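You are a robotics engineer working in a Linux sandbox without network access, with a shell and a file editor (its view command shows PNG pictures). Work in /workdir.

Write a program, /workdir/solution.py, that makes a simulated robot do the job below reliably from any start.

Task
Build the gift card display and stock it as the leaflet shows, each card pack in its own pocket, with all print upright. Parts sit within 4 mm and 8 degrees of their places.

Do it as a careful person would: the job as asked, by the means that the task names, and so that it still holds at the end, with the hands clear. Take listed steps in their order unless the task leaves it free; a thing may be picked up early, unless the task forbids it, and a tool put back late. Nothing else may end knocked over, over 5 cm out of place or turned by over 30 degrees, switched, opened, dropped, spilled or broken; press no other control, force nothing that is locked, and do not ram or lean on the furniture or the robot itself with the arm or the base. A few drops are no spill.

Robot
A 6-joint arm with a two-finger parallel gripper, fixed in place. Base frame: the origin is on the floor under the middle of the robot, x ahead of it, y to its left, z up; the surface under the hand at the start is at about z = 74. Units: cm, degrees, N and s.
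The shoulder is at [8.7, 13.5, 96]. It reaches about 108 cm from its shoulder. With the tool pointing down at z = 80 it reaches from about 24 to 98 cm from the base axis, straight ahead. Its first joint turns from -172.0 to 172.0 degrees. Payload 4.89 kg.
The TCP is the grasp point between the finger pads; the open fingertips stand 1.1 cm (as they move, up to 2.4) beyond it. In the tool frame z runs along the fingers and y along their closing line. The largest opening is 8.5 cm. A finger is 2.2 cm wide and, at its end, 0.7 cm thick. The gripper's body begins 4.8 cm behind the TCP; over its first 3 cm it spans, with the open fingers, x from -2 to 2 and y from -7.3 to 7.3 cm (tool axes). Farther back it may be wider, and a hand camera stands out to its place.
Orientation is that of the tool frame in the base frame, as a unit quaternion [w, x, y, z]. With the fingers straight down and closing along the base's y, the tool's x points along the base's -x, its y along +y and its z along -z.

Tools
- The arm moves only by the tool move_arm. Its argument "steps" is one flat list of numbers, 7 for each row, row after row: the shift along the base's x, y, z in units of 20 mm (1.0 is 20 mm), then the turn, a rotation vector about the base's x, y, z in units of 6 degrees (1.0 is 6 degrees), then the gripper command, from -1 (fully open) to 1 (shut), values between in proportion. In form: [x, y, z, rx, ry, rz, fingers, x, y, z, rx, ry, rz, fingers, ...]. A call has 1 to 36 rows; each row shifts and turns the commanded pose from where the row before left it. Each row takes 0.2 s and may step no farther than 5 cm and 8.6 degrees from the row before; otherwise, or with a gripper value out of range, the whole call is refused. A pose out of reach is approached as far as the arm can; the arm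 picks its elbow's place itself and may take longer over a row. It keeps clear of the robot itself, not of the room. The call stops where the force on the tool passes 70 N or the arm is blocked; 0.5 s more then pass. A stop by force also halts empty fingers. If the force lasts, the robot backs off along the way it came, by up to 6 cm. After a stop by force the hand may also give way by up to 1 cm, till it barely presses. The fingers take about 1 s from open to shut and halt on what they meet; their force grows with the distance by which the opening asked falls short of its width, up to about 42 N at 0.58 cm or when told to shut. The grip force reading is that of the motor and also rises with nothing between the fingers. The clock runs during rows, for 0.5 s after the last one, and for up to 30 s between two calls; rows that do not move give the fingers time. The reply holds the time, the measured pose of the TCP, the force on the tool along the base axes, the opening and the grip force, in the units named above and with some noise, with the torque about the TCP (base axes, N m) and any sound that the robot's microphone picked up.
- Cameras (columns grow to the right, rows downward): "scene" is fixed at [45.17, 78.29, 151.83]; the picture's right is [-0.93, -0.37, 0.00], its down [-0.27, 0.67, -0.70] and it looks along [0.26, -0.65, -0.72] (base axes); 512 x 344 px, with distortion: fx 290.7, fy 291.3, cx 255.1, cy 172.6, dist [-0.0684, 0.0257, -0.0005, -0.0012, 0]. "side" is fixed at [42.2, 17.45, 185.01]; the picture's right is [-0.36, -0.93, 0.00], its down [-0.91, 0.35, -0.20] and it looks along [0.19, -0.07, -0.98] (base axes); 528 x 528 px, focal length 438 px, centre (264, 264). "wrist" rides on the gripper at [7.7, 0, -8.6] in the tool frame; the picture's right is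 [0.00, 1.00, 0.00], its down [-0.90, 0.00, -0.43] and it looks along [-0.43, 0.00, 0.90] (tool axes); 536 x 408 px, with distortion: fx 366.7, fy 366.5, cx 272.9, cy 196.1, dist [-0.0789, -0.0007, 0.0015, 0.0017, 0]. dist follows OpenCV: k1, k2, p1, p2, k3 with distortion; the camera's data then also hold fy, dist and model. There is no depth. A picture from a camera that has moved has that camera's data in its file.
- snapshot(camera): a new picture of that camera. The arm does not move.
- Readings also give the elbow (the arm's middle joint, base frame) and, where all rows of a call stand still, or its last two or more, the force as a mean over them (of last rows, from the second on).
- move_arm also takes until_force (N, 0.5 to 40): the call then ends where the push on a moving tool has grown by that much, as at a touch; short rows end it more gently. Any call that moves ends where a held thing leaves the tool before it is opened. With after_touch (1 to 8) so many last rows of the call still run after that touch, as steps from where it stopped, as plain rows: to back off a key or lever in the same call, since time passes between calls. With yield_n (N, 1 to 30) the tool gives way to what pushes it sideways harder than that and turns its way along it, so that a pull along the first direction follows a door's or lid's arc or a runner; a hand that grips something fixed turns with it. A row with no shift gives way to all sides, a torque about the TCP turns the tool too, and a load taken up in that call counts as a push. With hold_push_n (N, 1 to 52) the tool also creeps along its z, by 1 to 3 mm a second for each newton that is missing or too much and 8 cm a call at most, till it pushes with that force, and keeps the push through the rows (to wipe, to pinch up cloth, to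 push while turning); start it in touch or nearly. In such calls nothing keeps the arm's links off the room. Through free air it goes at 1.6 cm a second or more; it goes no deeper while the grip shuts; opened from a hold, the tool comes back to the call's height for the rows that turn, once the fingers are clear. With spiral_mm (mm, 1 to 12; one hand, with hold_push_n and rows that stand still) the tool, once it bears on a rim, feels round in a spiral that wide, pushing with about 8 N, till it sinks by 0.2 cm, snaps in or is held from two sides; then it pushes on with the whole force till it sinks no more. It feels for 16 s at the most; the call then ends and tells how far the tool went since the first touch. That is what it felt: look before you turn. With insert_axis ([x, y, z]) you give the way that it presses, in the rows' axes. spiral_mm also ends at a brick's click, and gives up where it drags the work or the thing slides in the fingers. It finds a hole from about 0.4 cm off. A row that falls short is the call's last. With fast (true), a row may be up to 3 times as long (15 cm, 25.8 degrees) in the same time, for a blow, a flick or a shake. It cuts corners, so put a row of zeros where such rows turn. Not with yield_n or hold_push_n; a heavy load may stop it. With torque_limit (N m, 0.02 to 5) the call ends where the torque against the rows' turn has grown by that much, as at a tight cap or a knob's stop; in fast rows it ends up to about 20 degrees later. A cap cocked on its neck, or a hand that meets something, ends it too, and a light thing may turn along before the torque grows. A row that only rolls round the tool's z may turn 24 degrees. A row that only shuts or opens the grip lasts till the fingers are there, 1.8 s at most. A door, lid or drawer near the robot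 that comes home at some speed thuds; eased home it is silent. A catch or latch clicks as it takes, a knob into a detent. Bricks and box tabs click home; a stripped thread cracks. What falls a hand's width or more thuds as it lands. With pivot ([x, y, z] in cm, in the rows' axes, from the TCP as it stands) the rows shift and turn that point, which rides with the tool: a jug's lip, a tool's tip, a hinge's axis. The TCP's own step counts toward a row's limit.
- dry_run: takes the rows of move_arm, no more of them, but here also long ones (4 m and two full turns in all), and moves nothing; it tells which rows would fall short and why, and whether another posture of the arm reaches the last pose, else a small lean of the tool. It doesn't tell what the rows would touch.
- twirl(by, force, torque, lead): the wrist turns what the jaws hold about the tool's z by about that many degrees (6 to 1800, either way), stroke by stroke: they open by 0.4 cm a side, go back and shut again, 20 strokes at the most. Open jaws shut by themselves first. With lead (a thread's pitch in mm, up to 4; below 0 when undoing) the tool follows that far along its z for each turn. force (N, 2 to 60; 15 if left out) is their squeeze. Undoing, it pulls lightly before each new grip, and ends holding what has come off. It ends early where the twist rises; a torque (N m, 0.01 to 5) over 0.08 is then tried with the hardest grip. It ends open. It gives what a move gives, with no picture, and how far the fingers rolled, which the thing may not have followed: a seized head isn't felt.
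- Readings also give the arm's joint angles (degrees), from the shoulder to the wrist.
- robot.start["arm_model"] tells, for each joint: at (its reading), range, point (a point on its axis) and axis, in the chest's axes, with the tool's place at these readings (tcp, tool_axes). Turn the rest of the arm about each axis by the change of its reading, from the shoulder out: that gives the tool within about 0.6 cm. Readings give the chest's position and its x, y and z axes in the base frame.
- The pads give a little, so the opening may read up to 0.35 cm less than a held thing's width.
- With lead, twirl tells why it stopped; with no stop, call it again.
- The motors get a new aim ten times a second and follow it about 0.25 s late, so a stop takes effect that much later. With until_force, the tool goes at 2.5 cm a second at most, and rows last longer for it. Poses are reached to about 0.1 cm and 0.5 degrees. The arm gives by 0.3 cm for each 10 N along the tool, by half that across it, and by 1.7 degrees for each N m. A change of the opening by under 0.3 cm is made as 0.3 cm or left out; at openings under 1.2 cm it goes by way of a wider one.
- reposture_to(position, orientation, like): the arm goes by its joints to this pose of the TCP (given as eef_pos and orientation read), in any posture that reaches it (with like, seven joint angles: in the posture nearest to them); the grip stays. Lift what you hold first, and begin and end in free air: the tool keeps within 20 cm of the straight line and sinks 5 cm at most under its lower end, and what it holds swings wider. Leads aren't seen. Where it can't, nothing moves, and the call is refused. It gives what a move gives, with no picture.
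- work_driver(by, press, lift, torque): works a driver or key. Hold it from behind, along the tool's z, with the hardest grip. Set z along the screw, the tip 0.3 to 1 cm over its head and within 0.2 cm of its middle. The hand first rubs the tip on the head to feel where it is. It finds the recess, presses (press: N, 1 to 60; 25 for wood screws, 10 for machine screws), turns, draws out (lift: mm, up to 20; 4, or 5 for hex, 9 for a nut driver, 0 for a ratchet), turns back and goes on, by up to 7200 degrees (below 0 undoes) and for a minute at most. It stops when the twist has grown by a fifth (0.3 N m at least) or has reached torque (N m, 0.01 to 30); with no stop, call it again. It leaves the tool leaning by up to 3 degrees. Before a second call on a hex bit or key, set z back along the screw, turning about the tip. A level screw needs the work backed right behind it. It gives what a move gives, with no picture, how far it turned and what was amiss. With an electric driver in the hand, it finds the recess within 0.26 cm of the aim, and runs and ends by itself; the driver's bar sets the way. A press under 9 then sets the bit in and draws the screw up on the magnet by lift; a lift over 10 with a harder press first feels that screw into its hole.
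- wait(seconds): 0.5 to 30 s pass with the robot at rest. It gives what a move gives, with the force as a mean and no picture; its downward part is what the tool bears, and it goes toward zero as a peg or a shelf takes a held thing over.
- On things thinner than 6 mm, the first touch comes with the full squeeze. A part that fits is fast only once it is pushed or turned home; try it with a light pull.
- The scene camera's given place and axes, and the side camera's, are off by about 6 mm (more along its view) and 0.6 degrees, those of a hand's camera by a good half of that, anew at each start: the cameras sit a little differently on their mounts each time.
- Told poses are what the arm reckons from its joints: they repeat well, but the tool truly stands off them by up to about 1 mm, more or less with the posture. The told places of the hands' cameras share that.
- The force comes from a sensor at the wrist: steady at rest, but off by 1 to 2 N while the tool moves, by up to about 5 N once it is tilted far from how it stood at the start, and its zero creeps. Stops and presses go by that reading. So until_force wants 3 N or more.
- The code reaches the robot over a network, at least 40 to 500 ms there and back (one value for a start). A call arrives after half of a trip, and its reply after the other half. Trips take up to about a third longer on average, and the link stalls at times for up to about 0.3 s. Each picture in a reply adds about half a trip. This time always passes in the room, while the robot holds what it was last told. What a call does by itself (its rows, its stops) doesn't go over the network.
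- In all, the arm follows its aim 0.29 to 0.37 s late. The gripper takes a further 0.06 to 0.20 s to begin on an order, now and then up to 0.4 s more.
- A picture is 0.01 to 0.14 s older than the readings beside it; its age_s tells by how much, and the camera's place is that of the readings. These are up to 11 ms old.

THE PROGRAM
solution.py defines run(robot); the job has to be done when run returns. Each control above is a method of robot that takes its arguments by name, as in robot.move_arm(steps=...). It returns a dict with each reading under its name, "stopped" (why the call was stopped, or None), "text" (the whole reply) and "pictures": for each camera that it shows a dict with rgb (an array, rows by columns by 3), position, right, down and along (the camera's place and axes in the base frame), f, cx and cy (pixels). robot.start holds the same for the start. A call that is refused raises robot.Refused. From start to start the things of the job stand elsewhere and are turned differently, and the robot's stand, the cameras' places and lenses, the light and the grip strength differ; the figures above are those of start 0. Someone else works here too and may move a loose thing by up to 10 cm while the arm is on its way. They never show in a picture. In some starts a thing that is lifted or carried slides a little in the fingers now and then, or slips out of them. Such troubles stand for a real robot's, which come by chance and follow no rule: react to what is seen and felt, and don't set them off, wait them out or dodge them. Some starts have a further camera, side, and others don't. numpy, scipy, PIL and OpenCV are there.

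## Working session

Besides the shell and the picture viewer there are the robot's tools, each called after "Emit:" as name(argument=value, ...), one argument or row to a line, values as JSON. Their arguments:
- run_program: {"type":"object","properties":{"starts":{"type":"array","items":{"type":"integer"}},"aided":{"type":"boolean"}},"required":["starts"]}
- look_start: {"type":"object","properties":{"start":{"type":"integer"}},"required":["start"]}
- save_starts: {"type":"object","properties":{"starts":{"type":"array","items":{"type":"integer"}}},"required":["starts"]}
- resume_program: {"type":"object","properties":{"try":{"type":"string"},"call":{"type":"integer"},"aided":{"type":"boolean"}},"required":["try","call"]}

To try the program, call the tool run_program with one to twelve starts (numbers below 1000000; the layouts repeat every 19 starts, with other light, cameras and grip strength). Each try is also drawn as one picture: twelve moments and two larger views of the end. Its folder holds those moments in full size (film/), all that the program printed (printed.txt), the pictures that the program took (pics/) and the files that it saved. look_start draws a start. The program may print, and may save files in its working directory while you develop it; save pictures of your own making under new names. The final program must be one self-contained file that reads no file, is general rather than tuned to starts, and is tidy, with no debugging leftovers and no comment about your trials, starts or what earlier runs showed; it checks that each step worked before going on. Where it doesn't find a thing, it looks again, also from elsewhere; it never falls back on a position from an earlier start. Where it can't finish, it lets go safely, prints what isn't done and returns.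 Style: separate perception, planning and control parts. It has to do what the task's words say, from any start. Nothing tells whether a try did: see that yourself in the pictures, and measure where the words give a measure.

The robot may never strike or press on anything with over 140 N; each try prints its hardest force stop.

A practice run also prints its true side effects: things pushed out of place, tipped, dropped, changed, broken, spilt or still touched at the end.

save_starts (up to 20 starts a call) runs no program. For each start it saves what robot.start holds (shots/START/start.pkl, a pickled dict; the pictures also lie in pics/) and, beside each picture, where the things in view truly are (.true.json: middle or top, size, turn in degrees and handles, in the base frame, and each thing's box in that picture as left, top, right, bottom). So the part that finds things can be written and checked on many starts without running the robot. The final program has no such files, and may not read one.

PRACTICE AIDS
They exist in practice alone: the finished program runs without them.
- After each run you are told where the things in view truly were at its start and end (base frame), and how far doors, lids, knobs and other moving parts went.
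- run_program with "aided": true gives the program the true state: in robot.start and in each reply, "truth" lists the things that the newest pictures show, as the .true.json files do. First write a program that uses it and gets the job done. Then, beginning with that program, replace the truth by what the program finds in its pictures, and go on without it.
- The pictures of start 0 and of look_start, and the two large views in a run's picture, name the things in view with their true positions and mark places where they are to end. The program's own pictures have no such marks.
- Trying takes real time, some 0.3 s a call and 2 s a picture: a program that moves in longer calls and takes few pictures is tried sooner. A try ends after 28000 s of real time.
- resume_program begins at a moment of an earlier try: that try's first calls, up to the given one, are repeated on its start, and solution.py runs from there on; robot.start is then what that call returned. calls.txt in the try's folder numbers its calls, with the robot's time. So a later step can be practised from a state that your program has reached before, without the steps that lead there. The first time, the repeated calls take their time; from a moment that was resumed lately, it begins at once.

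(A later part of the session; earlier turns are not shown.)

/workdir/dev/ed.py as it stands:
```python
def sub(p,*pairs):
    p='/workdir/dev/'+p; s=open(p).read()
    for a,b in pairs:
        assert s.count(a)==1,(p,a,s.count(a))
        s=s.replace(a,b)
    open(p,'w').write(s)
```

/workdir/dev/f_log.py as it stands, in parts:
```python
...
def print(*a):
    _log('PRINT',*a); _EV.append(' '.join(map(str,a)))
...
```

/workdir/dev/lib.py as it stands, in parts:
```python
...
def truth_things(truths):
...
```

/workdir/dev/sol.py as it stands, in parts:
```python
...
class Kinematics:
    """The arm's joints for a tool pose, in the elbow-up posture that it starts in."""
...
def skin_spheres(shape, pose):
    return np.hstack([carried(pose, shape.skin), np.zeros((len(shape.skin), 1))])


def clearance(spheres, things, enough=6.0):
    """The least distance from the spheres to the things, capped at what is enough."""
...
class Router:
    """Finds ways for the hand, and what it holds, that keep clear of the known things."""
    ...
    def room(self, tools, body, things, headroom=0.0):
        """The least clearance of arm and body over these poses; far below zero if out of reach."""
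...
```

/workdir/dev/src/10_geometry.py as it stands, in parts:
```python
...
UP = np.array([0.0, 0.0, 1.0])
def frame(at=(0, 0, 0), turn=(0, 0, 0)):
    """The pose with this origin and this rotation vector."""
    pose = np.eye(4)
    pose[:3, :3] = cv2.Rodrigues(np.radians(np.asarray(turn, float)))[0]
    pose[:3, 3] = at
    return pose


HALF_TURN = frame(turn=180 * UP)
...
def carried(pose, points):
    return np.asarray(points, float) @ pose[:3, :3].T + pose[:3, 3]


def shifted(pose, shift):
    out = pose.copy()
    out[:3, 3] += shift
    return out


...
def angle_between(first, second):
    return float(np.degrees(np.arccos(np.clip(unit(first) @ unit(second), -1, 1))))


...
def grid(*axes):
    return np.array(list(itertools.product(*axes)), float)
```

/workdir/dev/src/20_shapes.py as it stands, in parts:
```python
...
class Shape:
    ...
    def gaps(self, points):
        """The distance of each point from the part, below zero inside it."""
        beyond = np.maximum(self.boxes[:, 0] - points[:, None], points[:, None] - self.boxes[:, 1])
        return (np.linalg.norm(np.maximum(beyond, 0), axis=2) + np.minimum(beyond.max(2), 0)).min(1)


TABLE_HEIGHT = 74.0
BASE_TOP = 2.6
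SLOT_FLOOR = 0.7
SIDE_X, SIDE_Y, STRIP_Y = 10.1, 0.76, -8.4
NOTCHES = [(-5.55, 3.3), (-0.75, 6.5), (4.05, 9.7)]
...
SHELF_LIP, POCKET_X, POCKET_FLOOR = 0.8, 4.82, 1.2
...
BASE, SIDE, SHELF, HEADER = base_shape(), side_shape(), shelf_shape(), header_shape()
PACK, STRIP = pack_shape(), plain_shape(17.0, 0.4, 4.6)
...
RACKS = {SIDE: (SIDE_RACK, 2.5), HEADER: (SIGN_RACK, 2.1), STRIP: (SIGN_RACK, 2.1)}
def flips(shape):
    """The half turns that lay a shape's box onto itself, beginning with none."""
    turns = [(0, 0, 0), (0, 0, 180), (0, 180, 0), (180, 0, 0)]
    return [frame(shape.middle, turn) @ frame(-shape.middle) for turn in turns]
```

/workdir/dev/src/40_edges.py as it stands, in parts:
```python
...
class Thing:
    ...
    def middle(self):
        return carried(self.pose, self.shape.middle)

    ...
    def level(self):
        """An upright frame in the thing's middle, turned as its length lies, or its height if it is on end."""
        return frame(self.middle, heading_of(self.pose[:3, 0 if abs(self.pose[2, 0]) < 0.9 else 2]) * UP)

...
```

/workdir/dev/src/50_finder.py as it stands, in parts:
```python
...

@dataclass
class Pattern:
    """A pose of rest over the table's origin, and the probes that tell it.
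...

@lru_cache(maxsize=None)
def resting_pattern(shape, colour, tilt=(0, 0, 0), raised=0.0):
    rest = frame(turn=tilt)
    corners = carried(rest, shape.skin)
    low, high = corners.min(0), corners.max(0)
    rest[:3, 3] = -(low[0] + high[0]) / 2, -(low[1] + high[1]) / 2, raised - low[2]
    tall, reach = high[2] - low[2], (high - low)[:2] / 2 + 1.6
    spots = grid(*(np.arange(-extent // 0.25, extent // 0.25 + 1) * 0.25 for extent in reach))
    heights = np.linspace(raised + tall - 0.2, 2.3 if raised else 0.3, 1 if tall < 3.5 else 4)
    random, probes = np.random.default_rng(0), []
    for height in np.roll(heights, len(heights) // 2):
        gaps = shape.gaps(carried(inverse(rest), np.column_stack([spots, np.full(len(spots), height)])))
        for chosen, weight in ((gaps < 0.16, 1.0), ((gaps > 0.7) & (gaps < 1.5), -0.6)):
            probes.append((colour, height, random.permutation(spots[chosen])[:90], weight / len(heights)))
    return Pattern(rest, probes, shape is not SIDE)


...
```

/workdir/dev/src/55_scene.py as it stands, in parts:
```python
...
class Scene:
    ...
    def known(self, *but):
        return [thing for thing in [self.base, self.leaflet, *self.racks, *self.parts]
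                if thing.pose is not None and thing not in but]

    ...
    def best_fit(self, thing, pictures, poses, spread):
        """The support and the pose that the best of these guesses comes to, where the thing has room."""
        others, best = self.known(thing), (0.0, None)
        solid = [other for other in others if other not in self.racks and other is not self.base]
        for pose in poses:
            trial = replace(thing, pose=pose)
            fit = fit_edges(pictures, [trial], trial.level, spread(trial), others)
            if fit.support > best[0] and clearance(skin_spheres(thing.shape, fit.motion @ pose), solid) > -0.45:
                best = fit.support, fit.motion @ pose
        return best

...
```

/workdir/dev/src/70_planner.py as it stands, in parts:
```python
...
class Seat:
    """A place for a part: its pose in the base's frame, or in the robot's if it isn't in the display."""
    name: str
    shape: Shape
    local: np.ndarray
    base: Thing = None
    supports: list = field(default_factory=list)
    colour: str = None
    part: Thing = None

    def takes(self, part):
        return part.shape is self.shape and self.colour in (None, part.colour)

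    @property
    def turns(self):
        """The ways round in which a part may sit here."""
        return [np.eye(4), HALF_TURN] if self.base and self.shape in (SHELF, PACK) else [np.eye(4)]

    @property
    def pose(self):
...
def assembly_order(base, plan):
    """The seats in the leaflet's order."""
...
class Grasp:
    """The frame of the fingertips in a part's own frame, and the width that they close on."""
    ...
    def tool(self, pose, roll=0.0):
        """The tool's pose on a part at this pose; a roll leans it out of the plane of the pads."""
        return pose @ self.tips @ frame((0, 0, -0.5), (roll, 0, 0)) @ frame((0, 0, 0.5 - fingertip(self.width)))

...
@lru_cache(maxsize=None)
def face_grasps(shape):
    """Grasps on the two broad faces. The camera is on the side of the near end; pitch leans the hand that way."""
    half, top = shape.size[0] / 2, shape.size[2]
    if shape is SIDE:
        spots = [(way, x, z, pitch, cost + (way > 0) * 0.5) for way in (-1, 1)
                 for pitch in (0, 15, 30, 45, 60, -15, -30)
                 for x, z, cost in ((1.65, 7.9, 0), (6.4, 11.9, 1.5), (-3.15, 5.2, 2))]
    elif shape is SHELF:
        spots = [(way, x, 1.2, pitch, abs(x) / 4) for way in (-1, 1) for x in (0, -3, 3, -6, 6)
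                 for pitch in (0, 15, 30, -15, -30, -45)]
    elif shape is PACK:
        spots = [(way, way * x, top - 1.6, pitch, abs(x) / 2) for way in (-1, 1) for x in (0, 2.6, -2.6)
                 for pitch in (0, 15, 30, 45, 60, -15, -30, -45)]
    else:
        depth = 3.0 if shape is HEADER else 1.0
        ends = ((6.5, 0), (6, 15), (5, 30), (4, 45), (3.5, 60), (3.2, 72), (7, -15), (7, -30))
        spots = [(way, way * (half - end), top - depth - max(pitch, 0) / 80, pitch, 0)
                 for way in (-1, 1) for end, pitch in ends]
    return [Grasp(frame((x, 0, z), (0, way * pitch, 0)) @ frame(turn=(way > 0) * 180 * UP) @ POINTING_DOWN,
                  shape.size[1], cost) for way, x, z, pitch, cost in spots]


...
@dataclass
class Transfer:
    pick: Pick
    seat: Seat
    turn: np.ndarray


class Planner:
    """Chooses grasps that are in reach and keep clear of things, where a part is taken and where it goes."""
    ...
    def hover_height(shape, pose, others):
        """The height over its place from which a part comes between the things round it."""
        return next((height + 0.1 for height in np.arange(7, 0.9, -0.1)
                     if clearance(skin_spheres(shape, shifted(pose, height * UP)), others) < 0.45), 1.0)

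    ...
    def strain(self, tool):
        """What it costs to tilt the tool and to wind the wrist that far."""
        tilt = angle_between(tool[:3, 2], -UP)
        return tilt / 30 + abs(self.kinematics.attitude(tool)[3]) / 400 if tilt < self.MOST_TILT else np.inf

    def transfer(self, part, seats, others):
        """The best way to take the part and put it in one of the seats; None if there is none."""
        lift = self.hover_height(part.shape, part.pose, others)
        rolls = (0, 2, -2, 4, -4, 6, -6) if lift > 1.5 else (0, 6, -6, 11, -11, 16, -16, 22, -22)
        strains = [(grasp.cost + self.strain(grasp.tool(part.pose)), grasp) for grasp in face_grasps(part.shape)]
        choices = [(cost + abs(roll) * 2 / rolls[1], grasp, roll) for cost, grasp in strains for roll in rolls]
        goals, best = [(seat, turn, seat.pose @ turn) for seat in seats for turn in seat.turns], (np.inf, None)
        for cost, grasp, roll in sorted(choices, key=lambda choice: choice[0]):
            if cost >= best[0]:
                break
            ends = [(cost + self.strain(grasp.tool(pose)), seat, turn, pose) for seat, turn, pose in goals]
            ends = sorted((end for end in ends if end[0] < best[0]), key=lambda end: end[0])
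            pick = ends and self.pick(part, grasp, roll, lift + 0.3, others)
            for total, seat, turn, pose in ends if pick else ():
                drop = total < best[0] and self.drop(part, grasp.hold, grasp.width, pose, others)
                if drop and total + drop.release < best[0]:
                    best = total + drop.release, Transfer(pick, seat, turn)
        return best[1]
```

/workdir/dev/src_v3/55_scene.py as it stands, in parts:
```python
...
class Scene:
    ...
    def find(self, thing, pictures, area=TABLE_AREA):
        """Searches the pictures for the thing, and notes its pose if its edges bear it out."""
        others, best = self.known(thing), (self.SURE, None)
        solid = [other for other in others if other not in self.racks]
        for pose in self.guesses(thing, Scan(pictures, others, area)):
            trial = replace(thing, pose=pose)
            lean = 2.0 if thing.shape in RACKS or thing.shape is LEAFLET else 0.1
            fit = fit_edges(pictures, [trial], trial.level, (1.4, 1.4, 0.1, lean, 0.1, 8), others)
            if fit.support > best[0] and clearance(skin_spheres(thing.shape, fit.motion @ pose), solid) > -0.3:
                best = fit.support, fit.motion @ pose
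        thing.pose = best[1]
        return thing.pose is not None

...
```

```bash
awk 'NR%3==1' /tmp/mem.log | tail -n 25; ls /workdir/runs | grep 010; cd /workdir/runs/010_start48; grep -v "^  #" log.txt | cut -c1-170 | head -90
```

```text
20:44:10 Mem: 3984 2789 792 13 635 1195 23
20:44:40 Mem: 3984 2864 709 13 644 1120 23
20:45:11 Mem: 3984 2964 600 13 653 1020 23
20:45:41 Mem: 3984 3048 507 13 663 936 23
20:46:11 Mem: 3984 3083 464 13 671 901 23
20:46:41 Mem: 3984 3147 393 13 679 837 23
20:47:11 Mem: 3984 3240 288 13 692 744 23
20:47:41 Mem: 3984 3288 234 13 698 696 23
20:48:11 Mem: 3984 3404 109 13 708 580 23
20:48:42 Mem: 3984 3452 111 13 657 532 23
20:49:12 Mem: 3984 3506 121 13 595 478 23
20:49:42 Mem: 3984 3586 135 13 500 398 23
20:50:12 Mem: 3984 3669 112 13 440 314 23
20:50:42 Mem: 3984 3720 104 13 397 264 23
20:51:13 Mem: 3984 3788 125 13 308 196 23
20:51:43 Mem: 3984 3883 118 13 213 100 23
20:52:13 Mem: 3984 3905 114 13 176 78 23
20:52:43 Mem: 3984 3940 111 13 114 44 23
20:53:13 Mem: 3984 3939 128 13 80 44 23
20:53:44 Mem: 3984 3980 85 13 85 3 23
21:07:31 Mem: 3984 3900 84 13 57 84 23
21:46:29 Mem: 3984 3900 84 13 57 84 23
22:25:12 Mem: 3984 345 3692 13 141 3639 1
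22:25:42 Mem: 3984 341 3696 13 141 3643 1
22:26:12 Mem: 3984 341 3696 13 141 3643 1
010_start40
010_start41
010_start42
010_start43
010_start44
010_start45
010_start46
010_start47
010_start48
010_start49
010_start50
010_start51
find: leaflet at [93.66 -8.72 87.38] up [-0.   -0.5   0.87] sup 0.91 weak 0.92 of 437 n2 (1.5s)
find: header at [83.45 28.58 79.84] up [ 0.   -0.05  1.  ] sup 0.78 weak 0.74 of 405 n4 (1.4s)
find: strip at [79.14 29.   76.92] up [0.   0.02 1.  ] sup 0.75 weak 0.75 of 396 n4 (1.4s)
find: side at [ 76.35 -31.99  81.92] up [-0. -0.  1.] sup 0.75 weak 0.74 of 981 n4 (2.1s)
find: side at [ 81.34 -32.35  81.92] up [-0.  0.  1.] sup 0.76 weak 0.74 of 757 n5 (2.0s)
find: shelf at [72.27 25.1  75.72] up [ 0. -0.  1.] sup 0.91 weak 0.86 of 866 n4 (2.1s)
find: shelf at [49.19 15.35 75.67] up [0. 0. 1.] sup 0.89 weak 0.89 of 550 n4 (2.1s)
find: shelf at [62.98 25.84 75.74] up [ 0. -0.  1.] sup 0.88 weak 0.87 of 826 n4 (2.2s)
find: red pack at [ 65.94 -21.29  76.69] up [ 0. -0.  1.] sup 0.89 weak 0.83 of 590 n3 (1.4s)
find: orange pack at [ 79.47 -46.9   76.69] up [-0. -0.  1.] sup 0.89 weak 0.89 of 149 n4 (1.0s)
find: green pack at [ 76.42 -20.18  76.73] up [ 0. -0.  1.] sup 0.84 weak 0.79 of 527 n4 (1.6s)
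find: blue pack at [ 54.09 -23.34  76.74] up [-0. -0.  1.] sup 0.89 weak 0.88 of 472 n4 (1.5s)
find: purple pack at [ 54.28 -39.54  76.7 ] up [-0. -0.  1.] sup 0.91 weak 0.89 of 264 n4 (1.3s)
find: pink pack at [ 65.24 -32.24  76.71] up [-0. -0.  1.] sup 0.88 weak 0.86 of 286 n4 (1.3s)
transfer: side -> left side tips [-1.65  0.   -7.9   0.    0.    0.  ] roll 0 open 2.8 back 4.0 lift 2.3 (0.1s)
refit: side True [ 0.01  0.15  0.09  0.06 -0.    0.13] sup 0.92 weak 0.73 of 170 n1 (0.1s)
refit: side True [-0.   -0.03  0.03 -0.14  0.01 -0.17] sup 0.93 weak 0.75 of 152 n1 (0.1s)
hold_in: side True [ 0.06  0.1   0.   -0.23 -0.02  0.07] sup 0.86 weak 0.68 of 77 n8 (0.2s)
take: hold [ -1.6    0.1  -10.39  -0.23   0.08   0.07] (0.4s)
plan_drop: hover 2.4 rel 0.0 open 1.5 back 4.0 (0.0s)
hold_in: side True [-0.    0.01  0.03  0.02 -0.02 -0.02] sup 0.95 weak 0.90 of 77 n8 (0.2s)
register: True [ 0.   -0.01  0.01 -0.    0.01  0.04] sup 0.93 weak 0.96 of 26 n1 (0.0s)
measure: part-seat [ 0.04  0.15  4.64  0.58  0.22 -0.21] (0.2s)
plan_drop: hover 2.4 rel 0.0 open 1.5 back 4.0 (0.0s)
hold_in: side True [-0.01  0.    0.02  0.02 -0.03 -0.02] sup 0.95 weak 0.91 of 76 n8 (0.2s)
register: True [-0.01 -0.   -0.    0.    0.   -0.02] sup 0.91 weak 0.96 of 21 n1 (0.0s)
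measure: part-seat [ 0.07  0.01  2.63  0.26 -0.16 -0.2 ] (0.2s)
hold_in: side True [-0.01 -0.01  0.   -0.01  0.    0.02] sup 0.91 weak 0.81 of 76 n8 (0.2s)
register: True [ 0.03  0.01 -0.02  0.   -0.   -0.08] sup 0.91 weak 0.94 of 22 n1 (0.0s)
measure: part-seat [-0.01  0.01  0.05  0.06 -0.13  0.06] (0.2s)
put: ok (0.8s)
register: True [-0.    0.06 -0.03 -0.01 -0.    0.  ] sup 0.87 weak 0.80 of 142 n1 (0.1s)
find_at: == side  [-0.01  0.06  0.03  0.37 -0.05  0.02] sup 0.84 weak 0.73 of 136 n1 (0.1s)
transfer: side -> right side tips [-1.65  0.   -7.9   0.    0.    0.  ] roll 0 open 2.8 back 4.0 lift 2.3 (0.1s)
refit: side True [ 0.01  0.05  0.1  -0.45 -0.01 -0.31] sup 0.92 weak 0.79 of 153 n1 (0.1s)
refit: side True [ 0.02  0.03 -0.01  0.13  0.01  0.13] sup 0.94 weak 0.85 of 152 n1 (0.1s)
hold_in: side True [ 0.04  0.08  0.01 -0.31 -0.01  0.1 ] sup 0.83 weak 0.61 of 75 n8 (0.2s)
take: hold [ -1.67   0.08 -10.35  -0.31   0.1    0.1 ] (0.4s)
plan_drop: hover 2.4 rel 0.0 open 1.5 back 4.0 (0.0s)
hold_in: side True [ 0.    0.01  0.03  0.01 -0.04 -0.02] sup 0.91 weak 0.82 of 75 n8 (0.2s)
register: True [-0.02 -0.04 -0.   -0.    0.    0.16] sup 0.91 weak 0.96 of 22 n1 (0.0s)
measure: part-seat [ 0.04 -0.02  4.64  0.11  0.   -0.08] (0.2s)
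plan_drop: hover 2.4 rel 0.0 open 1.5 back 4.5 (0.0s)
hold_in: side True [-0.01  0.    0.02  0.01 -0.02 -0.01] sup 0.93 weak 0.90 of 75 n8 (0.2s)
register: True [-0.01 -0.    0.02 -0.   -0.01 -0.14] sup 0.91 weak 0.96 of 25 n1 (0.0s)
measure: part-seat [ 0.05 -0.02  2.64  0.14  0.01  0.05] (0.2s)
hold_in: side True [-0.01 -0.    0.01  0.01 -0.01 -0.01] sup 0.94 weak 0.91 of 74 n8 (0.2s)
register: True [ 0.01 -0.02  0.03 -0.   -0.01 -0.03] sup 0.91 weak 0.95 of 23 n1 (0.0s)
measure: part-seat [ 0.06  0.01  0.03  0.1  -0.12  0.11] (0.2s)
put: ok (0.8s)
register: True [ 0.04  0.06 -0.05  0.    0.    0.07] sup 0.84 weak 0.79 of 248 n1 (0.1s)
find_at: == side  [ 0.07 -0.02 -0.02 -0.1  -0.14 -0.09] sup 0.88 weak 0.82 of 152 n1 (0.1s)
transfer: shelf -> shelf 1 tips [-0.   0.  -1.2  0.   0.   0. ] roll 0 open 4.6 back 3.0 lift 1.3 (0.1s)
refit: shelf True [-0.11  0.01  0.05 -0.   -0.03 -0.14] sup 0.94 weak 0.88 of 94 n1 (0.1s)
refit: shelf True [-0.05 -0.01  0.04 -0.   -0.   -0.05] sup 0.81 weak 0.79 of 86 n1 (0.1s)
hold_in: shelf True [-0.03  0.12 -0.01 -0.05 -0.01 -0.26] sup 0.85 weak 0.86 of 68 n8 (0.3s)
take: hold [-0.06  0.12 -3.64 -0.05  0.05 -0.26] (0.5s)
plan_drop: hover 5.7 rel 0.0 open 3.3 back 3.0 (0.0s)
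put TROUBLE the arm stopped on its way: stopped in row 7: the held thing left the tool; the commanded pose is now the measured one
PRINT Looking again, as the arm stopped on its way: stopped in row 7: the held thing left the tool; the commanded pose is now the measured one.
find: shelf at [43.59 17.18 75.4 ] up [-0.  1. -0.] sup 0.84 weak 0.82 of 322 n16 (4.3s)
transfer: shelf NONE (0.0s)
PRINT Looking again, as there is no grasp on the shelf.
transfer: shelf NONE (0.0s)
PRINT Looking again, as there is no grasp on the shelf.
transfer: shelf NONE (0.0s)
PRINT Looking again, as there is no grasp on the shelf.
transfer: shelf NONE (0.0s)
PRINT Looking again, as there is no grasp on the shelf.
transfer: shelf NONE (0.0s)
PRINT Looking again, as there is no grasp on the shelf.
transfer: shelf NONE (0.0s)
PRINT Looking again, as there is no grasp on the shelf.
transfer: shelf NONE (0.0s)
PRINT Looking again, as there is no grasp on the shelf.
transfer: shelf NONE (0.0s)
PRINT Looking again, as there is no grasp on the shelf.
transfer: shelf NONE (0.0s)
PRINT Looking again, as there is no grasp on the shelf.
transfer: shelf NONE (0.0s)
PRINT Looking again, as there is no grasp on the shelf.
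transfer: shelf NONE (0.0s)
PRINT Looking again, as there is no grasp on the shelf.
transfer: shelf NONE (0.0s)
PRINT Looking again, as there is no grasp on the shelf.
transfer: shelf NONE (0.0s)
PRINT Looking again, as there is no grasp on the shelf.
transfer: shelf NONE (0.0s)
PRINT Looking again, as there is no grasp on the shelf.
transfer: shelf NONE (0.0s)
```

```bash
cd /workdir/runs; head -n 90 /tmp/mem.log | awk 'NR%9==1' | cut -d' ' -f1,4,9; ls 010_start48 010_start40; ls 010_start48/pics | head -4; for d in 010_start*; do echo "$d: $(grep -c '^find_at' $d/log.txt) checks; $(grep -c '^  #' $d/log.txt) calls"; grep -E "^PRINT|False" $d/log.txt | uniq -c | cut -c1-170 | head -6; done
```

```text
20:29:36 358 1
20:31:06 1958 25
20:32:37 2308 25
20:34:07 2181 25
20:35:38 2245 25
20:37:08 2321 25
20:38:39 2329 25
20:40:09 2410 25
20:41:40 2569 25
20:43:10 2600 23
010_start40:
log.txt
pics
printed.txt
solution.py

010_start48:
calls.txt
film
film.png
log.txt
pics
printed.txt
rec.pkl
solution.py
000_scene.json
000_scene.png
000_side.json
000_side.png
010_start40: 13 checks; 670 calls
      1 PRINT Looking again, as the arm stopped on its way: stopped in row 4: the held thing left the tool; the commanded pose is now the measured one.
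      1 PRINT Looking again, as the orange pack is not in its seat.
      1 PRINT Looking again, as there is no grasp on the orange pack.
      1 PRINT Looking again, as the blue pack is not in its seat.
      5 PRINT Looking again, as there is no grasp on the orange pack.
      1 PRINT Looking again, as there is no grasp on the blue pack.
010_start41: 10 checks; 690 calls
      1 PRINT Looking again, as the orange pack is not in its seat.
      3 PRINT Looking again, as the orange pack is not in the grip.
      1 PRINT Looking again, as the blue pack is not in its seat.
      1 PRINT Looking again, as there is no grasp on the orange pack.
      1 refit: blue pack False [0. 0. 0. 0. 0. 0.] sup 0.12 weak 0.13 of 58 n1 (0.0s)
      1 PRINT Looking again, as the blue pack has moved.
010_start42: 9 checks; 625 calls
      1 PRINT Looking again, as the orange pack is not in its seat.
      6 PRINT Looking again, as there is no grasp on the orange pack.
      1 refit: shelf False [0. 0. 0. 0. 0. 0.] sup 0.53 weak 0.27 of 53 n1 (0.0s)
      1 PRINT Looking again, as the blue pack is not in its seat.
      1 PRINT Looking again, as there is no grasp on the blue pack.
      1 refit: blue pack False [0. 0. 0. 0. 0. 0.] sup 0.44 weak 0.34 of 68 n1 (0.0s)
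010_start43: 9 checks; 700 calls
      1 PRINT Looking again, as the arm stopped on its way: stopped in row 6: the held thing left the tool; the commanded pose is now the measured one.
     13 PRINT Looking again, as there is no grasp on the shelf.
      1 PRINT Looking again, as the green pack is not in its seat.
      1 PRINT Looking again, as the green pack is not in the grip.
      1 PRINT Looking again, as the red pack is not in its seat.
      1 refit: red pack False [0. 0. 0. 0. 0. 0.] sup 0.41 weak 0.41 of 48 n1 (0.0s)
010_start44: 11 checks; 631 calls
      1 PRINT Looking again, as the arm stopped on its way: stopped in row 6: the held thing left the tool; the commanded pose is now the measured one.
      1 PRINT Looking again, as the orange pack is not in its seat.
      5 PRINT Looking again, as there is no grasp on the orange pack.
      1 PRINT Looking again, as the blue pack is not in its seat.
      1 refit: blue pack False [0. 0. 0. 0. 0. 0.] sup 0.23 weak 0.22 of 60 n1 (0.0s)
      1 PRINT Looking again, as the blue pack has moved.
010_start45: 11 checks; 616 calls
      1 PRINT Looking again, as the orange pack is not in its seat.
      6 PRINT Looking again, as there is no grasp on the orange pack.
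      1 refit: shelf False [0. 0. 0. 0. 0. 0.] sup 0.56 weak 0.37 of 66 n1 (0.0s)
      1 refit: shelf False [0. 0. 0. 0. 0. 0.] sup 0.60 weak 0.31 of 57 n1 (0.0s)
      1 PRINT Looking again, as the blue pack is not in its seat.
      6 PRINT Looking again, as there is no grasp on the blue pack.
010_start46: 9 checks; 654 calls
      1 PRINT Looking again, as the orange pack is not in its seat.
      1 PRINT Looking again, as the orange pack is not in the grip.
      3 PRINT Looking again, as there is no grasp on the orange pack.
      1 PRINT Looking again, as the blue pack is not in its seat.
      1 PRINT Looking again, as the blue pack is not in the grip.
      1 refit: blue pack False [0. 0. 0. 0. 0. 0.] sup 0.53 weak 0.17 of 68 n1 (0.0s)
010_start47: 11 checks; 674 calls
      1 hold_in: shelf False [0. 0. 0. 0. 0. 0.] sup 0.57 weak 0.14 of 66 n8 (0.3s)
      1 hold_in: shelf False [0. 0. 0. 0. 0. 0.] sup 0.59 weak 0.14 of 66 n72 (3.0s)
      1 hold_in: shelf False [0. 0. 0. 0. 0. 0.] sup 0.59 weak 0.15 of 66 n8 (0.3s)
      1 PRINT Looking again, as the orange pack is not in its seat.
      1 refit: shelf False [0. 0. 0. 0. 0. 0.] sup 0.61 weak 0.38 of 43 n1 (0.0s)
      1 refit: shelf False [0. 0. 0. 0. 0. 0.] sup 0.59 weak 0.36 of 49 n1 (0.0s)
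010_start48: 4 checks; 303 calls
      1 PRINT Looking again, as the arm stopped on its way: stopped in row 7: the held thing left the tool; the commanded pose is now the measured one.
     20 PRINT Looking again, as there is no grasp on the shelf.
      1 PRINT Not done: shelf 1, shelf 2, shelf 3, orange pack, blue pack, purple pack, pink pack, green pack, red pack.
010_start49: 11 checks; 713 calls
      1 PRINT Looking again, as the orange pack is not in its seat.
      6 PRINT Looking again, as there is no grasp on the orange pack.
      1 PRINT Looking again, as the blue pack is not in its seat.
      6 PRINT Looking again, as there is no grasp on the blue pack.
      1 PRINT Looking again, as the purple pack is not in its seat.
      2 PRINT Looking again, as the purple pack is not in the grip.
010_start50: 9 checks; 592 calls
      1 PRINT Looking again, as the arm stopped on its way: stopped in row 8: the held thing left the tool; the commanded pose is now the measured one.
      1 refit: shelf False [0. 0. 0. 0. 0. 0.] sup 0.24 weak 0.24 of 107 n1 (0.1s)
      1 PRINT Looking again, as the shelf has moved.
      1 refit: shelf False [0. 0. 0. 0. 0. 0.] sup 0.22 weak 0.19 of 104 n1 (0.1s)
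      1 refit: shelf False [0. 0. 0. 0. 0. 0.] sup 0.23 weak 0.22 of 89 n1 (0.1s)
      1 hold_in: shelf False [0. 0. 0. 0. 0. 0.] sup 0.40 weak 0.41 of 76 n8 (0.3s)
010_start51: 11 checks; 651 calls
      1 PRINT Looking again, as the orange pack is not in its seat.
      6 PRINT Looking again, as there is no grasp on the orange pack.
      1 refit: shelf False [0. 0. 0. 0. 0. 0.] sup 0.59 weak 0.26 of 52 n1 (0.0s)
      1 refit: shelf False [0. 0. 0. 0. 0. 0.] sup 0.54 weak 0.25 of 63 n1 (0.0s)
      1 refit: shelf False [0. 0. 0. 0. 0. 0.] sup 0.60 weak 0.31 of 57 n1 (0.0s)
      1 PRINT Looking again, as the blue pack is not in its seat.
```

```bash
cd /workdir/runs; grep -n -m1 -B32 "is not in its seat" 010_start49/log.txt | sed -E 's/ T=\[[^]]*\]//; s/ \([0-9.]+s\)//' | cut -c1-150; for s in 40 43 44 48 50; do grep -m1 -B7 -A14 "left the tool" 010_start$s/log.txt | grep -E "^take|^  #.*(left|r  t)|^find" | head -4 | sed -E 's/ T=\[[^]]*\]//; s/ F=\[[^]]*\]//; s/; the commanded pose is now the measured one//' | cut -c1-150;  grep -A40 -m1 "left the tool" 010_start$s/log.txt | grep "^find" | head -3; echo; done
```

```text
284-measure: part-seat [ 0.03 -0.12  4.78 -0.08  0.26  0.24]
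285-plan_drop: hover 2.5 rel 0.0 open 2.3 back 3.0
286-  #166 move_arm 8r 8 t=308.5 p=[72.4, 1.0, 93.65] F=[0.1, -0.3, -2.1] w=1.61 g=37.8 
287-  #167 move_arm 3r 8 t=309.8 p=[72.39, 1.0, 93.62] F=[-0.4, -0.4, -1.8] w=1.61 g=38.0 
288-  #168 move_arm 3r 8 t=311.1 p=[72.4, 1.01, 93.7] F=[-0.2, -0.2, -1.3] w=1.61 g=38.2 
289-  #169 snap 52
290-hold_in: orange pack True [-0.    0.    0.    0.    0.02 -0.01] sup 0.88 weak 0.91 of 36 n8
291-register: True [-0.03 -0.01 -0.04 -0.01  0.02  0.  ] sup 0.86 weak 0.86 of 282 n1
292-refit: shelf True [ 0.01 -0.    0.01  0.    0.   -0.12] sup 0.91 weak 0.94 of 39 n1
293-measure: part-seat [ 0.03  0.03  2.74  0.2  -0.14  0.25]
294-  #170 move_arm 1r 8 t=312.4 p=[72.35, 1.09, 93.38] F=[-0.5, -0.3, -1.5] w=1.61 g=38.0 
295-  #171 move_arm 9r 15 t=314.8 p=[72.43, 1.03, 90.99] F=[-1.1, -0.6, 3.3] w=1.61 g=38.1 
296-  #172 snap 53
297-hold_in: orange pack True [ 0.    0.   -0.   -0.    0.01 -0.  ] sup 0.90 weak 0.89 of 30 n8
298-register: True [-0.02 -0.01  0.04 -0.04  0.04 -0.02] sup 0.88 weak 0.88 of 257 n1
299-refit: shelf True [ 0.02  0.    0.01 -0.    0.   -0.1 ] sup 0.91 weak 0.87 of 42 n1
300-measure: part-seat [-0.04  0.03  0.04  0.01  0.05  0.33]
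301-  #173 move_arm 2r  t=317.0 p=[72.44, 1.03, 91.0] F=[-0.4, -0.5, -0.8] w=2.33 g=0.1 
302-  #174 move_arm 7r 12 t=319.0 p=[72.49, 0.31, 93.67] F=[-0.1, -0.3, -1.4] w=2.33 g=0.0 
303-put: ok
304-  #175 move_arm 1r  t=319.9 p=[72.5, 0.32, 93.68] F=[-0.1, -0.2, -1.5] w=2.33 g=0.2 
305-  #176 move_arm 2r  t=321.8 p=[72.5, 0.32, 93.68] F=[-0.1, -0.3, -1.5] w=8.52 g=0.1 
306-  #177 move_arm 18r  t=326.1 p=[56.14, -0.55, 102.76] F=[-0.1, -0.5, -1.7] w=8.52 g=0.2 
307-  #178 snap 54
308-register: True [ 0.04 -0.08  0.04 -0.01 -0.   -0.05] sup 0.90 weak 0.88 of 659 n1
309-find_at: == orange pack  None sup 0.88 weak 0.83 of 42 n27
310-  #179 move_arm 10r  t=329.8 p=[59.35, -9.56, 102.96] F=[-0.5, -0.1, -1.1] w=8.52 g=0.0 
311-  #180 snap 55
312-  #181 move_arm 17r  t=333.9 p=[59.34, 8.42, 102.81] F=[-1.0, -0.6, -1.1] w=8.52 g=0.0 
313-  #182 snap 56
314-register: True [ 0.02  0.02 -0.02  0.08 -0.07 -0.05] sup 0.85 weak 0.84 of 1496 n1
315-find_at: == orange pack  None sup 0.91 weak 0.88 of 98 n27
316:PRINT Looking again, as the orange pack is not in its seat.
  #112 move_arm 2r  t=232.0 p=[55.08, 30.83, 77.68] w=2.61 g=30.9 
  #113 move_arm 6r  t=234.1 p=[55.09, 30.82, 78.94] w=2.61 g=30.6 
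take: hold [ -0.02   0.02  -3.57  -0.42   0.05 179.93] (0.6s)
  #115 move_arm 24r  t=236.2 p=[55.04, 30.83, 87.46] w=0.0 g=16.6 stopped in row 4: the held thing left the tool
find: shelf at [55.1  30.83 75.7 ] up [ 0. -0.  1.] sup 0.93 weak 0.88 of 351 n16 (3.7s)

  #100 move_arm 2r  t=224.1 p=[58.86, 32.93, 77.69] w=2.6 g=23.3 
  #101 move_arm 6r  t=226.2 p=[58.86, 32.99, 78.99] w=2.6 g=24.3 
take: hold [  0.01   0.01  -3.6   -0.2   -0.01 179.98] (0.5s)
  #103 move_arm 24r  t=228.8 p=[58.86, 32.96, 92.44] w=0.0 g=18.8 stopped in row 6: the held thing left the tool
find: shelf at [45.61 33.06 75.37] up [ 0.  1. -0.] sup 0.87 weak 0.86 of 282 n16 (3.8s)

  #153 move_arm 2r  t=351.2 p=[63.09, -37.69, 80.49] w=1.59 g=33.3 
  #154 move_arm 6r  t=353.4 p=[63.07, -37.67, 81.73] w=1.59 g=33.9 
take: hold [  0.01   0.04  -6.3    0.36   0.31 179.95] (0.3s)
  #156 move_arm 27r  t=356.3 p=[63.1, -37.68, 93.88] w=0.0 g=27.1 stopped in row 6: the held thing left the tool
find: orange pack at [ 62.98 -37.85  76.85] up [0. 0. 1.] sup 0.94 weak 0.94 of 188 n5 (0.7s)

  #87 move_arm 2r  t=176.1 p=[49.15, 15.22, 77.78] w=2.6 g=28.8 
  #88 move_arm 6r  t=178.1 p=[49.13, 15.23, 79.0] w=2.6 g=28.5 
take: hold [-0.06  0.12 -3.64 -0.05  0.05 -0.26] (0.5s)
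  #90 move_arm 20r  t=180.6 p=[49.21, 15.11, 90.64] w=0.0 g=23.2 stopped in row 7: the held thing left the tool
find: shelf at [43.59 17.18 75.4 ] up [-0.  1. -0.] sup 0.84 weak 0.82 of 322 n16 (4.3s)

  #135 move_arm 2r  t=297.4 p=[72.7, 28.68, 77.83] w=2.6 g=43.9 
  #136 move_arm 6r  t=299.8 p=[72.68, 28.65, 79.08] w=2.6 g=43.6 
take: hold [ 0.03  0.01 -3.64 -0.   -0.12  0.04] (0.5s)
  #138 move_arm 23r  t=303.1 p=[72.7, 28.33, 93.62] w=0.0 g=30.5 stopped in row 8: the held thing left the tool heard: thud
find: shelf NONE sup 0.94 weak 0.91 of 314 n16 (4.1s)
find: shelf at [77.43 28.57 75.42] up [0. 0. 1.] sup 0.91 weak 0.86 of 524 n16 (5.5s)
```

```bash
cd /workdir/runs; cat > /workdir/dev/s1.py <<'EOF'
import re,sys,glob
for f in sorted(glob.glob(f'/workdir/runs/{sys.argv[1]}*/log.txt')):
    out=[];k=0;stage=0
    for l in open(f):
        if l.startswith('transfer') and 'NONE' not in l: k+=1; stage=0; nm=l.split()[1]
        m=re.match(r'hold_in: (.*) (True|False) \[(.*)\] sup',l)
        if m:
            stage+=1; v=[float(x) for x in m[3].split()]
            if max(map(abs,v[:3]))>0.22 or abs(v[4])>1.5: out.append(f'{k}{nm}.{stage}:z{v[2]:.1f}'+(f'x{v[0]:.1f}' if abs(v[0])>.2 else '')+(f'p{v[4]:.0f}' if abs(v[4])>1.5 else ''))
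        if l.startswith('  #') and 'left the tool' in l: out.append(f'{k}{nm}:OUT')
        if 'has moved' in l and l.startswith('PRINT') and k<6: out.append(f'{k}{nm}:MOVED')
    print(f.split('/')[3],' '.join(out))
EOF
python /workdir/dev/s1.py 010; grep -m1 -A45 "left the tool" 010_start50/log.txt | grep -v "^  #" | cut -c1-140; grep -m1 -B16 "hold_in: shelf False" 010_start47/log.txt | grep -v "^  #" | cut -c1-140
```

```text
010_start40 4shelf:OUT
010_start41 5shelf.1:z-0.4
010_start42 7blue.2:z-0.5
010_start43 3shelf.2:z-0.2 4shelf:OUT 14header.1:z-2.1 14header.2:z-1.9
010_start44 6orange:OUT
010_start45 7blue.2:z-0.3
010_start46 3shelf.1:z-0.9 9blue:OUT
010_start47 3shelf.1:z-0.9 4shelf.1:z-0.3 5shelf.1:z-0.3
010_start48 3shelf:OUT 4header.2:z-0.7 5strip.4:z-0.3
010_start49 1side.2:z-0.5
010_start50 4shelf:OUT 5shelf:MOVED
010_start51 
put TROUBLE the arm stopped on its way: stopped in row 8: the held thing left the tool; the commanded pose is now the measured one
PRINT Looking again, as the arm stopped on its way: stopped in row 8: the held thing left the tool; the commanded pose is now the measured o
find: shelf NONE sup 0.94 weak 0.91 of 314 n16 (4.1s)
find: shelf at [77.43 28.57 75.42] up [0. 0. 1.] sup 0.91 weak 0.86 of 524 n16 (5.5s)
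transfer: shelf -> shelf 2 tips [ 3.   0.  -1.2  0.   0.   0. ] roll 0 open 3.5 back 3.0 lift 3.5 (0.1s)
refit: shelf False [0. 0. 0. 0. 0. 0.] sup 0.24 weak 0.24 of 107 n1 (0.1s)
take TROUBLE the shelf has moved
PRINT Looking again, as the shelf has moved.
find: shelf NONE sup 0.90 weak 0.90 of 321 n16 (4.4s)
refit: shelf True [-0.   -0.01  0.04  0.    0.01 -0.04] sup 0.96 weak 0.97 of 94 n1 (0.1s)
refit: shelf True [-0.05 -0.02 -0.03  0.   -0.02 -0.  ] sup 0.81 weak 0.80 of 85 n1 (0.1s)
hold_in: shelf True [-0.01  0.08 -0.3   0.01 -0.    0.09] sup 0.74 weak 0.33 of 66 n8 (0.3s)
take: hold [   0.01   -0.08   -3.86   -0.37   -0.02 -179.91] (0.5s)
plan_drop: hover 5.7 rel 0.0 open 3.3 back 3.0 (0.0s)
hold_in: shelf False [0. 0. 0. 0. 0. 0.] sup 0.57 weak 0.14 of 66 n8 (0.3s)
```

```bash
cd /workdir/dev && python - <<'EOF'
from ed import sub
sub('src/20_shapes.py',('''        return (np.linalg.norm(np.maximum(beyond, 0), axis=2) + np.minimum(beyond.max(2), 0)).min(1)
''','''        return (np.linalg.norm(np.maximum(beyond, 0), axis=2) + np.minimum(beyond.max(2), 0)).min(1)

    def rest(self, tilt):
        """The pose with this tilt that stands centred on the origin."""
        pose = frame(turn=tilt)
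        return shifted(pose, np.abs(pose[2, :3]) @ self.size / 2 * UP - carried(pose, self.middle))
'''))
sub('src/50_finder.py',('''    rest = frame(turn=tilt)
    corners = carried(rest, shape.skin)
    low, high = corners.min(0), corners.max(0)
    rest[:3, 3] = -(low[0] + high[0]) / 2, -(low[1] + high[1]) / 2, raised - low[2]
    tall, reach = high[2] - low[2], (high - low)[:2] / 2 + 1.6
''','''    rest = shifted(shape.rest(tilt), raised * UP)
    size = np.abs(rest[:3, :3]) @ shape.size
    tall, reach = size[2], size[:2] / 2 + 1.6
'''))
s=open('src/70_planner.py').read()
a=s.index('    def transfer(')
s=s[:a]+'''    def ending(self, part, grasp, seats, others):
        """The cheapest of the seats for a part in this grasp, as (cost, seat, turn)."""
        goals = [(seat.detour + self.strain(grasp.tool(seat.pose @ turn)), seat, turn)
                 for seat in seats for turn in seat.turns]
        best = np.inf, None, None
        for cost, seat, turn in sorted(goals, key=lambda goal: goal[0]):
            drop = cost < best[0] and self.drop(part, grasp.hold, grasp.width, seat.pose @ turn, others)
            if drop and cost + drop.release < best[0]:
                best = cost + drop.release, seat, turn
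        return best

    def transfer(self, part, seats, others):
        """The best way to take the part and put it in one of the seats; None if there is none."""
        lift = self.hover_height(part.shape, part.pose, others)
        rolls = (0, 2, -2, 4, -4, 6, -6) if lift > 1.5 else (0, 6, -6, 11, -11, 16, -16, 22, -22)
        strains = [(grasp.cost + self.strain(grasp.tool(part.pose)), grasp) for grasp in grasps(part.shape)]
        choices = [(cost + abs(roll) * 2 / rolls[1], grasp, roll) for cost, grasp in strains for roll in rolls]
        endings, best = {}, (np.inf, None)
        for cost, grasp, roll in sorted(choices, key=lambda choice: choice[0]):
            if cost >= best[0]:
                break
            if grasp not in endings:
                endings[grasp] = self.ending(part, grasp, seats, others)
            extra, seat, turn = endings[grasp]
            pick = cost + extra < best[0] and self.pick(part, grasp, roll, lift + 0.3, others)
            if pick:
                best = cost + extra, Transfer(part, pick, seat, turn)
        return best[1]

    def free_spots(self, near, others):
        """A few roomy spots on the table, at a handy distance from the robot."""
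        spots = grid(np.arange(36, 81, 3), np.arange(-48, 49, 3), [TABLE_HEIGHT])
        spots = spots[np.abs(np.linalg.norm((spots - self.kinematics.origin)[:, :2], axis=1) - 60) < 13]
        rooms = np.array([clearance(np.array([[*spot + 2 * UP, 0]]), others, 22.0) for spot in spots])
        merits, chosen = rooms - 0.08 * np.linalg.norm(spots - near, axis=1), []
        for _ in range(3):
            chosen.append(spots[merits.argmax()])
            merits[np.linalg.norm(spots - chosen[-1], axis=1) < 8] = -np.inf
        return chosen

    def stopovers(self, part, seat, others):
        """Places where a part can be stood for a new grasp: upright if it can be, else on its end."""
        ends = [(0, 90, 0), (0, -90, 0)] if abs(part.pose[2, 0]) < 0.9 else []
        if part.shape is STRIP:
            return [Seat('slot of the strip', STRIP, seat.local @ turn @ STRIP.rest(tilt), seat.base)
                    for turn in (np.eye(4), HALF_TURN) for tilt in ends]
        return [Seat('free spot', part.shape, frame(spot, yaw * UP) @ part.shape.rest(tilt), detour=rank + 20 * any(tilt))
                for rank, spot in enumerate(self.free_spots(part.middle, others) if part.shape not in RACKS else [])
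                for yaw in range(0, 360, 45) for tilt in [(0, 0, 0), *ends]]

    def plan(self, parts, seat, things):
        """The next transfer that brings one of the parts to the seat, or nearer to being fit for it."""
        for direct, part in itertools.product((True, False), parts):
            others = [thing for thing in things if thing is not part]
            transfer = self.transfer(part, [seat] if direct else self.stopovers(part, seat, others), others)
            if transfer:
                return transfer
        return None


'''
a=s.index('@dataclass\nclass Pick:')
s=s[:a]+'''def edge_grasps(shape):
    """Grasps across a part that lies on either face, with the hand leaning to the end that is to come up."""
    x_axis, y_axis, _ = np.eye(3)
    if shape is SIDE:
        spots = [((4.185, 0, 8.6), 7.13, UP, 0.0), ((6.585, 0, 11.6), 2.33, UP, 0.5)]
    else:
        low, high = SHELF_LIP * (shape is SHELF), shape.size[2]
        spots = [((way * share * shape.size[0], 0, (low + high) / 2), high - low, way * x_axis, 4 * abs(share))
                 for way in (-1, 1) for share in (0, 0.15, 0.3, -0.15)]
    thin, found = shape.size[1] < 1, []
    for (spot, width, end, cost), face, lean, way in itertools.product(spots, (-1, 1), (45, 30, 18, 60), (-1, 1)):
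        sine, cosine = np.sin(np.radians(lean)), np.cos(np.radians(lean))
        along, closing = -(cosine * face * y_axis + sine * end), way * face * np.cross(y_axis, end)
        tips = frame(spot + face * y_axis * ((0.05 if thin else 0.25) + 1.1 * sine - shape.size[1] / 2))
        tips[:3, :3] = np.column_stack([np.cross(closing, along), closing, along])
        found.append(Grasp(tips, width, 2 + cost + 0.5 * (way < 0) + (lean / 10 if thin else abs(lean - 40) / 30)))
    return found


@lru_cache(maxsize=None)
def grasps(shape):
    found = face_grasps(shape)
    if shape in (PACK, SHELF, STRIP):
        over = frame((0, 0, SHELF_LIP * (shape is SHELF))) @ flips(shape)[2]
        found += [replace(grasp, tips=over @ grasp.tips, cost=grasp.cost + 1) for grasp in found]
    return found if shape is HEADER else found + edge_grasps(shape)


'''+s[a:]
open('src/70_planner.py','w').write(s)
sub('src/70_planner.py',
('''@lru_cache(maxsize=None)
def face_grasps(shape):''','''def face_grasps(shape):'''),
('''    part: Thing = None

    def takes''','''    part: Thing = None
    detour: float = 0.0

    def takes'''),
('''class Transfer:
    pick: Pick''','''class Transfer:
    part: Thing
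    pick: Pick'''),
('''        ends = ((6.5, 0), (6, 15), (5, 30), (4, 45), (3.5, 60), (3.2, 72), (7, -15), (7, -30))''',
 '''        ends = ((6.5, 0), (6, 15), (5, 30), (4, 45), (3.5, 60), (3.2, 72), (7, -15), (7, -30), (9, -45))'''))
sub('src/55_scene.py',
('''        """The support and the pose that the best of these guesses comes to, where the thing has room."""
        others, best = self.known(thing), (0.0, None)
        solid = [other for other in others if other not in self.racks and other is not self.base]
''','''        """The support and the pose that the best of these guesses comes to, unless a like thing is there."""
        others, best = self.known(thing), (0.0, None)
        solid = [other for other in others if other.colour == thing.colour and other in self.parts]
'''),
('''solid) > -0.45:''','''solid) > -0.3:'''))
EOF
cat > t15.py <<'EOF'
# Monte Carlo: can the planner bring a fallen part to its seat?
from lib import *
import time,sys
rng=np.random.default_rng(int(sys.argv[2]) if len(sys.argv)>2 else 0)
want=sys.argv[1]
PLAN={(2,-1):'orange',(2,1):'blue',(1,-1):'purple',(1,1):'pink',(0,-1):'green',(0,1):'red'}
stats=Counter()
for s in range(19):
    st=pickle.load(open(f'/workdir/shots/{s}/start.pkl','rb'))
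    import json
    T=truth_things([json.load(open(f)) if not isinstance(json.load(open(f)),dict) else json.load(open(f))['things'] for f in glob.glob(f'/workdir/shots/{s}/pics/*.true.json')+glob.glob(f'/workdir/shots/{s}/*.true.json')])
    base=[t for t in T if t.shape is BASE]
    if not base or len(T)<17: print(s,'incomplete',len(T)); continue
    for t in T:
        if t.shape is PACK: t.colour=t.name.split()[0]
        if t.shape in(HEADER,STRIP) and t.pose[0,1]<0: t.pose=t.pose@HALF_TURN
    P=Planner(Router(Kinematics(st))); seats=assembly_order(base[0],PLAN); done=[]; out=[]
    for seat in seats:
        part=min([t for t in T if seat.takes(t) and t not in done],key=lambda t:np.linalg.norm(t.middle-P.kinematics.origin))
        if want in seat.name:
            others=[t for t in T if t is not part]; home=part.pose
            for _ in range(200):
                tilt=[(90,0,0),(-90,0,0)][rng.integers(2)]; side=-np.sign(tilt[0])
                d={PACK:rng.uniform(2,7),SHELF:rng.uniform(2,13)}.get(part.shape,rng.uniform(6,16))
                pose=part.level@frame((rng.normal(0,1.5),side*d,TABLE_HEIGHT-part.middle[2]),rng.normal(0,18)*UP)@part.shape.rest(tilt)
                if clearance(skin_spheres(part.shape,pose),others)>0: break
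            part.pose=pose; t0=time.time(); steps=[]
            for k in range(4):
                tr=P.plan([part],seat,T)
                if tr is None: steps.append(f'NONE r{np.linalg.norm((part.middle-P.kinematics.origin)[:2]):.0f} c{clearance(skin_spheres(part.shape,part.pose),others):.1f}'); break
                steps.append(f'{angle_between(tr.pick.grasp.tool(part.pose)[:3,2],-UP):.0f}'+(f'r{tr.pick.roll}' if tr.pick.roll else ''))
                part.pose=tr.seat.pose@tr.turn
                if tr.seat is seat: break
            stats['NONE' in steps[-1]]+=1; out.append('>'.join(steps))
        part.pose=seat.pose; seat.part=part; done.append(part)
    print(s,' | '.join(out),f'{time.time()-t0:.0f}s',flush=True)
print(stats)
EOF
ls /workdir/shots/0 /workdir/shots/0/pics; head -c 300 /workdir/shots/0/pics/*scene.true.json; sed -n 1,12p t7.py
```

```text
/workdir/shots/0:
pics
start.pkl

/workdir/shots/0/pics:
000_scene.json
000_scene.png
000_scene.true.json
000_side.json
000_side.png
000_side.true.json
000_wrist.json
000_wrist.png
000_wrist.true.json
{"time_s": 0.0, "things": [{"name": "stepped side", "centre": [82.2, -21.1, 81.9], "size": [15.5, 0.8, 14.9], "yaw": -90.0, "tilt": 0, "foot_top_z": [74.5, 89.4], "box": [259, 82, 275, 131]}, {"name": "stepped side", "centre": [87.2, -21.1, 81.9], "size": [15.5, 0.8, 14.9], "yaw": -90.0, "tilt": 0, from lib import *
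import time
d=pickle.load(open('/workdir/shots/0/start.pkl','rb'))
K=Kinematics(d); R=Router(K); PL=Planner(R)
plan={(0,-1):'green',(0,1):'red',(1,-1):'purple',(1,1):'pink',(2,-1):'orange',(2,1):'blue'}
for n,cam,P,T in surveys():
    if len(sys.argv)>1 and str(n) not in sys.argv[1:]: continue
    for t in T: t.colour=t.name.split()[0]
    base=[t for t in T if t.shape is BASE][0]; seats=assembly_order(plan); done=[]; line=f'{n}: '; t0=time.time()
    for s in seats:
        part=min([t for t in T if s.takes(t) and t not in done],key=lambda p:np.linalg.norm(p.middle-K.origin))
        r=PL.transfer(part,s.pose(base),s.turns,[t for t in T if t is not part])
```

```bash
cd /workdir/dev && (OMP_NUM_THREADS=1 timeout 550 python t15.py pack > /tmp/a.txt 2>&1 & OMP_NUM_THREADS=1 timeout 550 python t15.py s > /tmp/b.txt 2>&1; wait); cat /tmp/a.txt /tmp/b.txt
```

```text
0 incomplete 15
1 incomplete 13
2 incomplete 13
3 incomplete 14
4 incomplete 13
5 incomplete 16
6 incomplete 14
7 incomplete 15
8 incomplete 15
9 incomplete 14
10 incomplete 14
11 incomplete 14
12 incomplete 14
13 incomplete 14
14 incomplete 14
15 incomplete 13
16 incomplete 14
17 incomplete 14
18 incomplete 14
Counter()
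0 incomplete 15
1 incomplete 13
2 incomplete 13
3 incomplete 14
4 incomplete 13
5 incomplete 16
6 incomplete 14
7 incomplete 15
8 incomplete 15
9 incomplete 14
10 incomplete 14
11 incomplete 14
12 incomplete 14
13 incomplete 14
14 incomplete 14
15 incomplete 13
16 incomplete 14
17 incomplete 14
18 incomplete 14
Counter()
```

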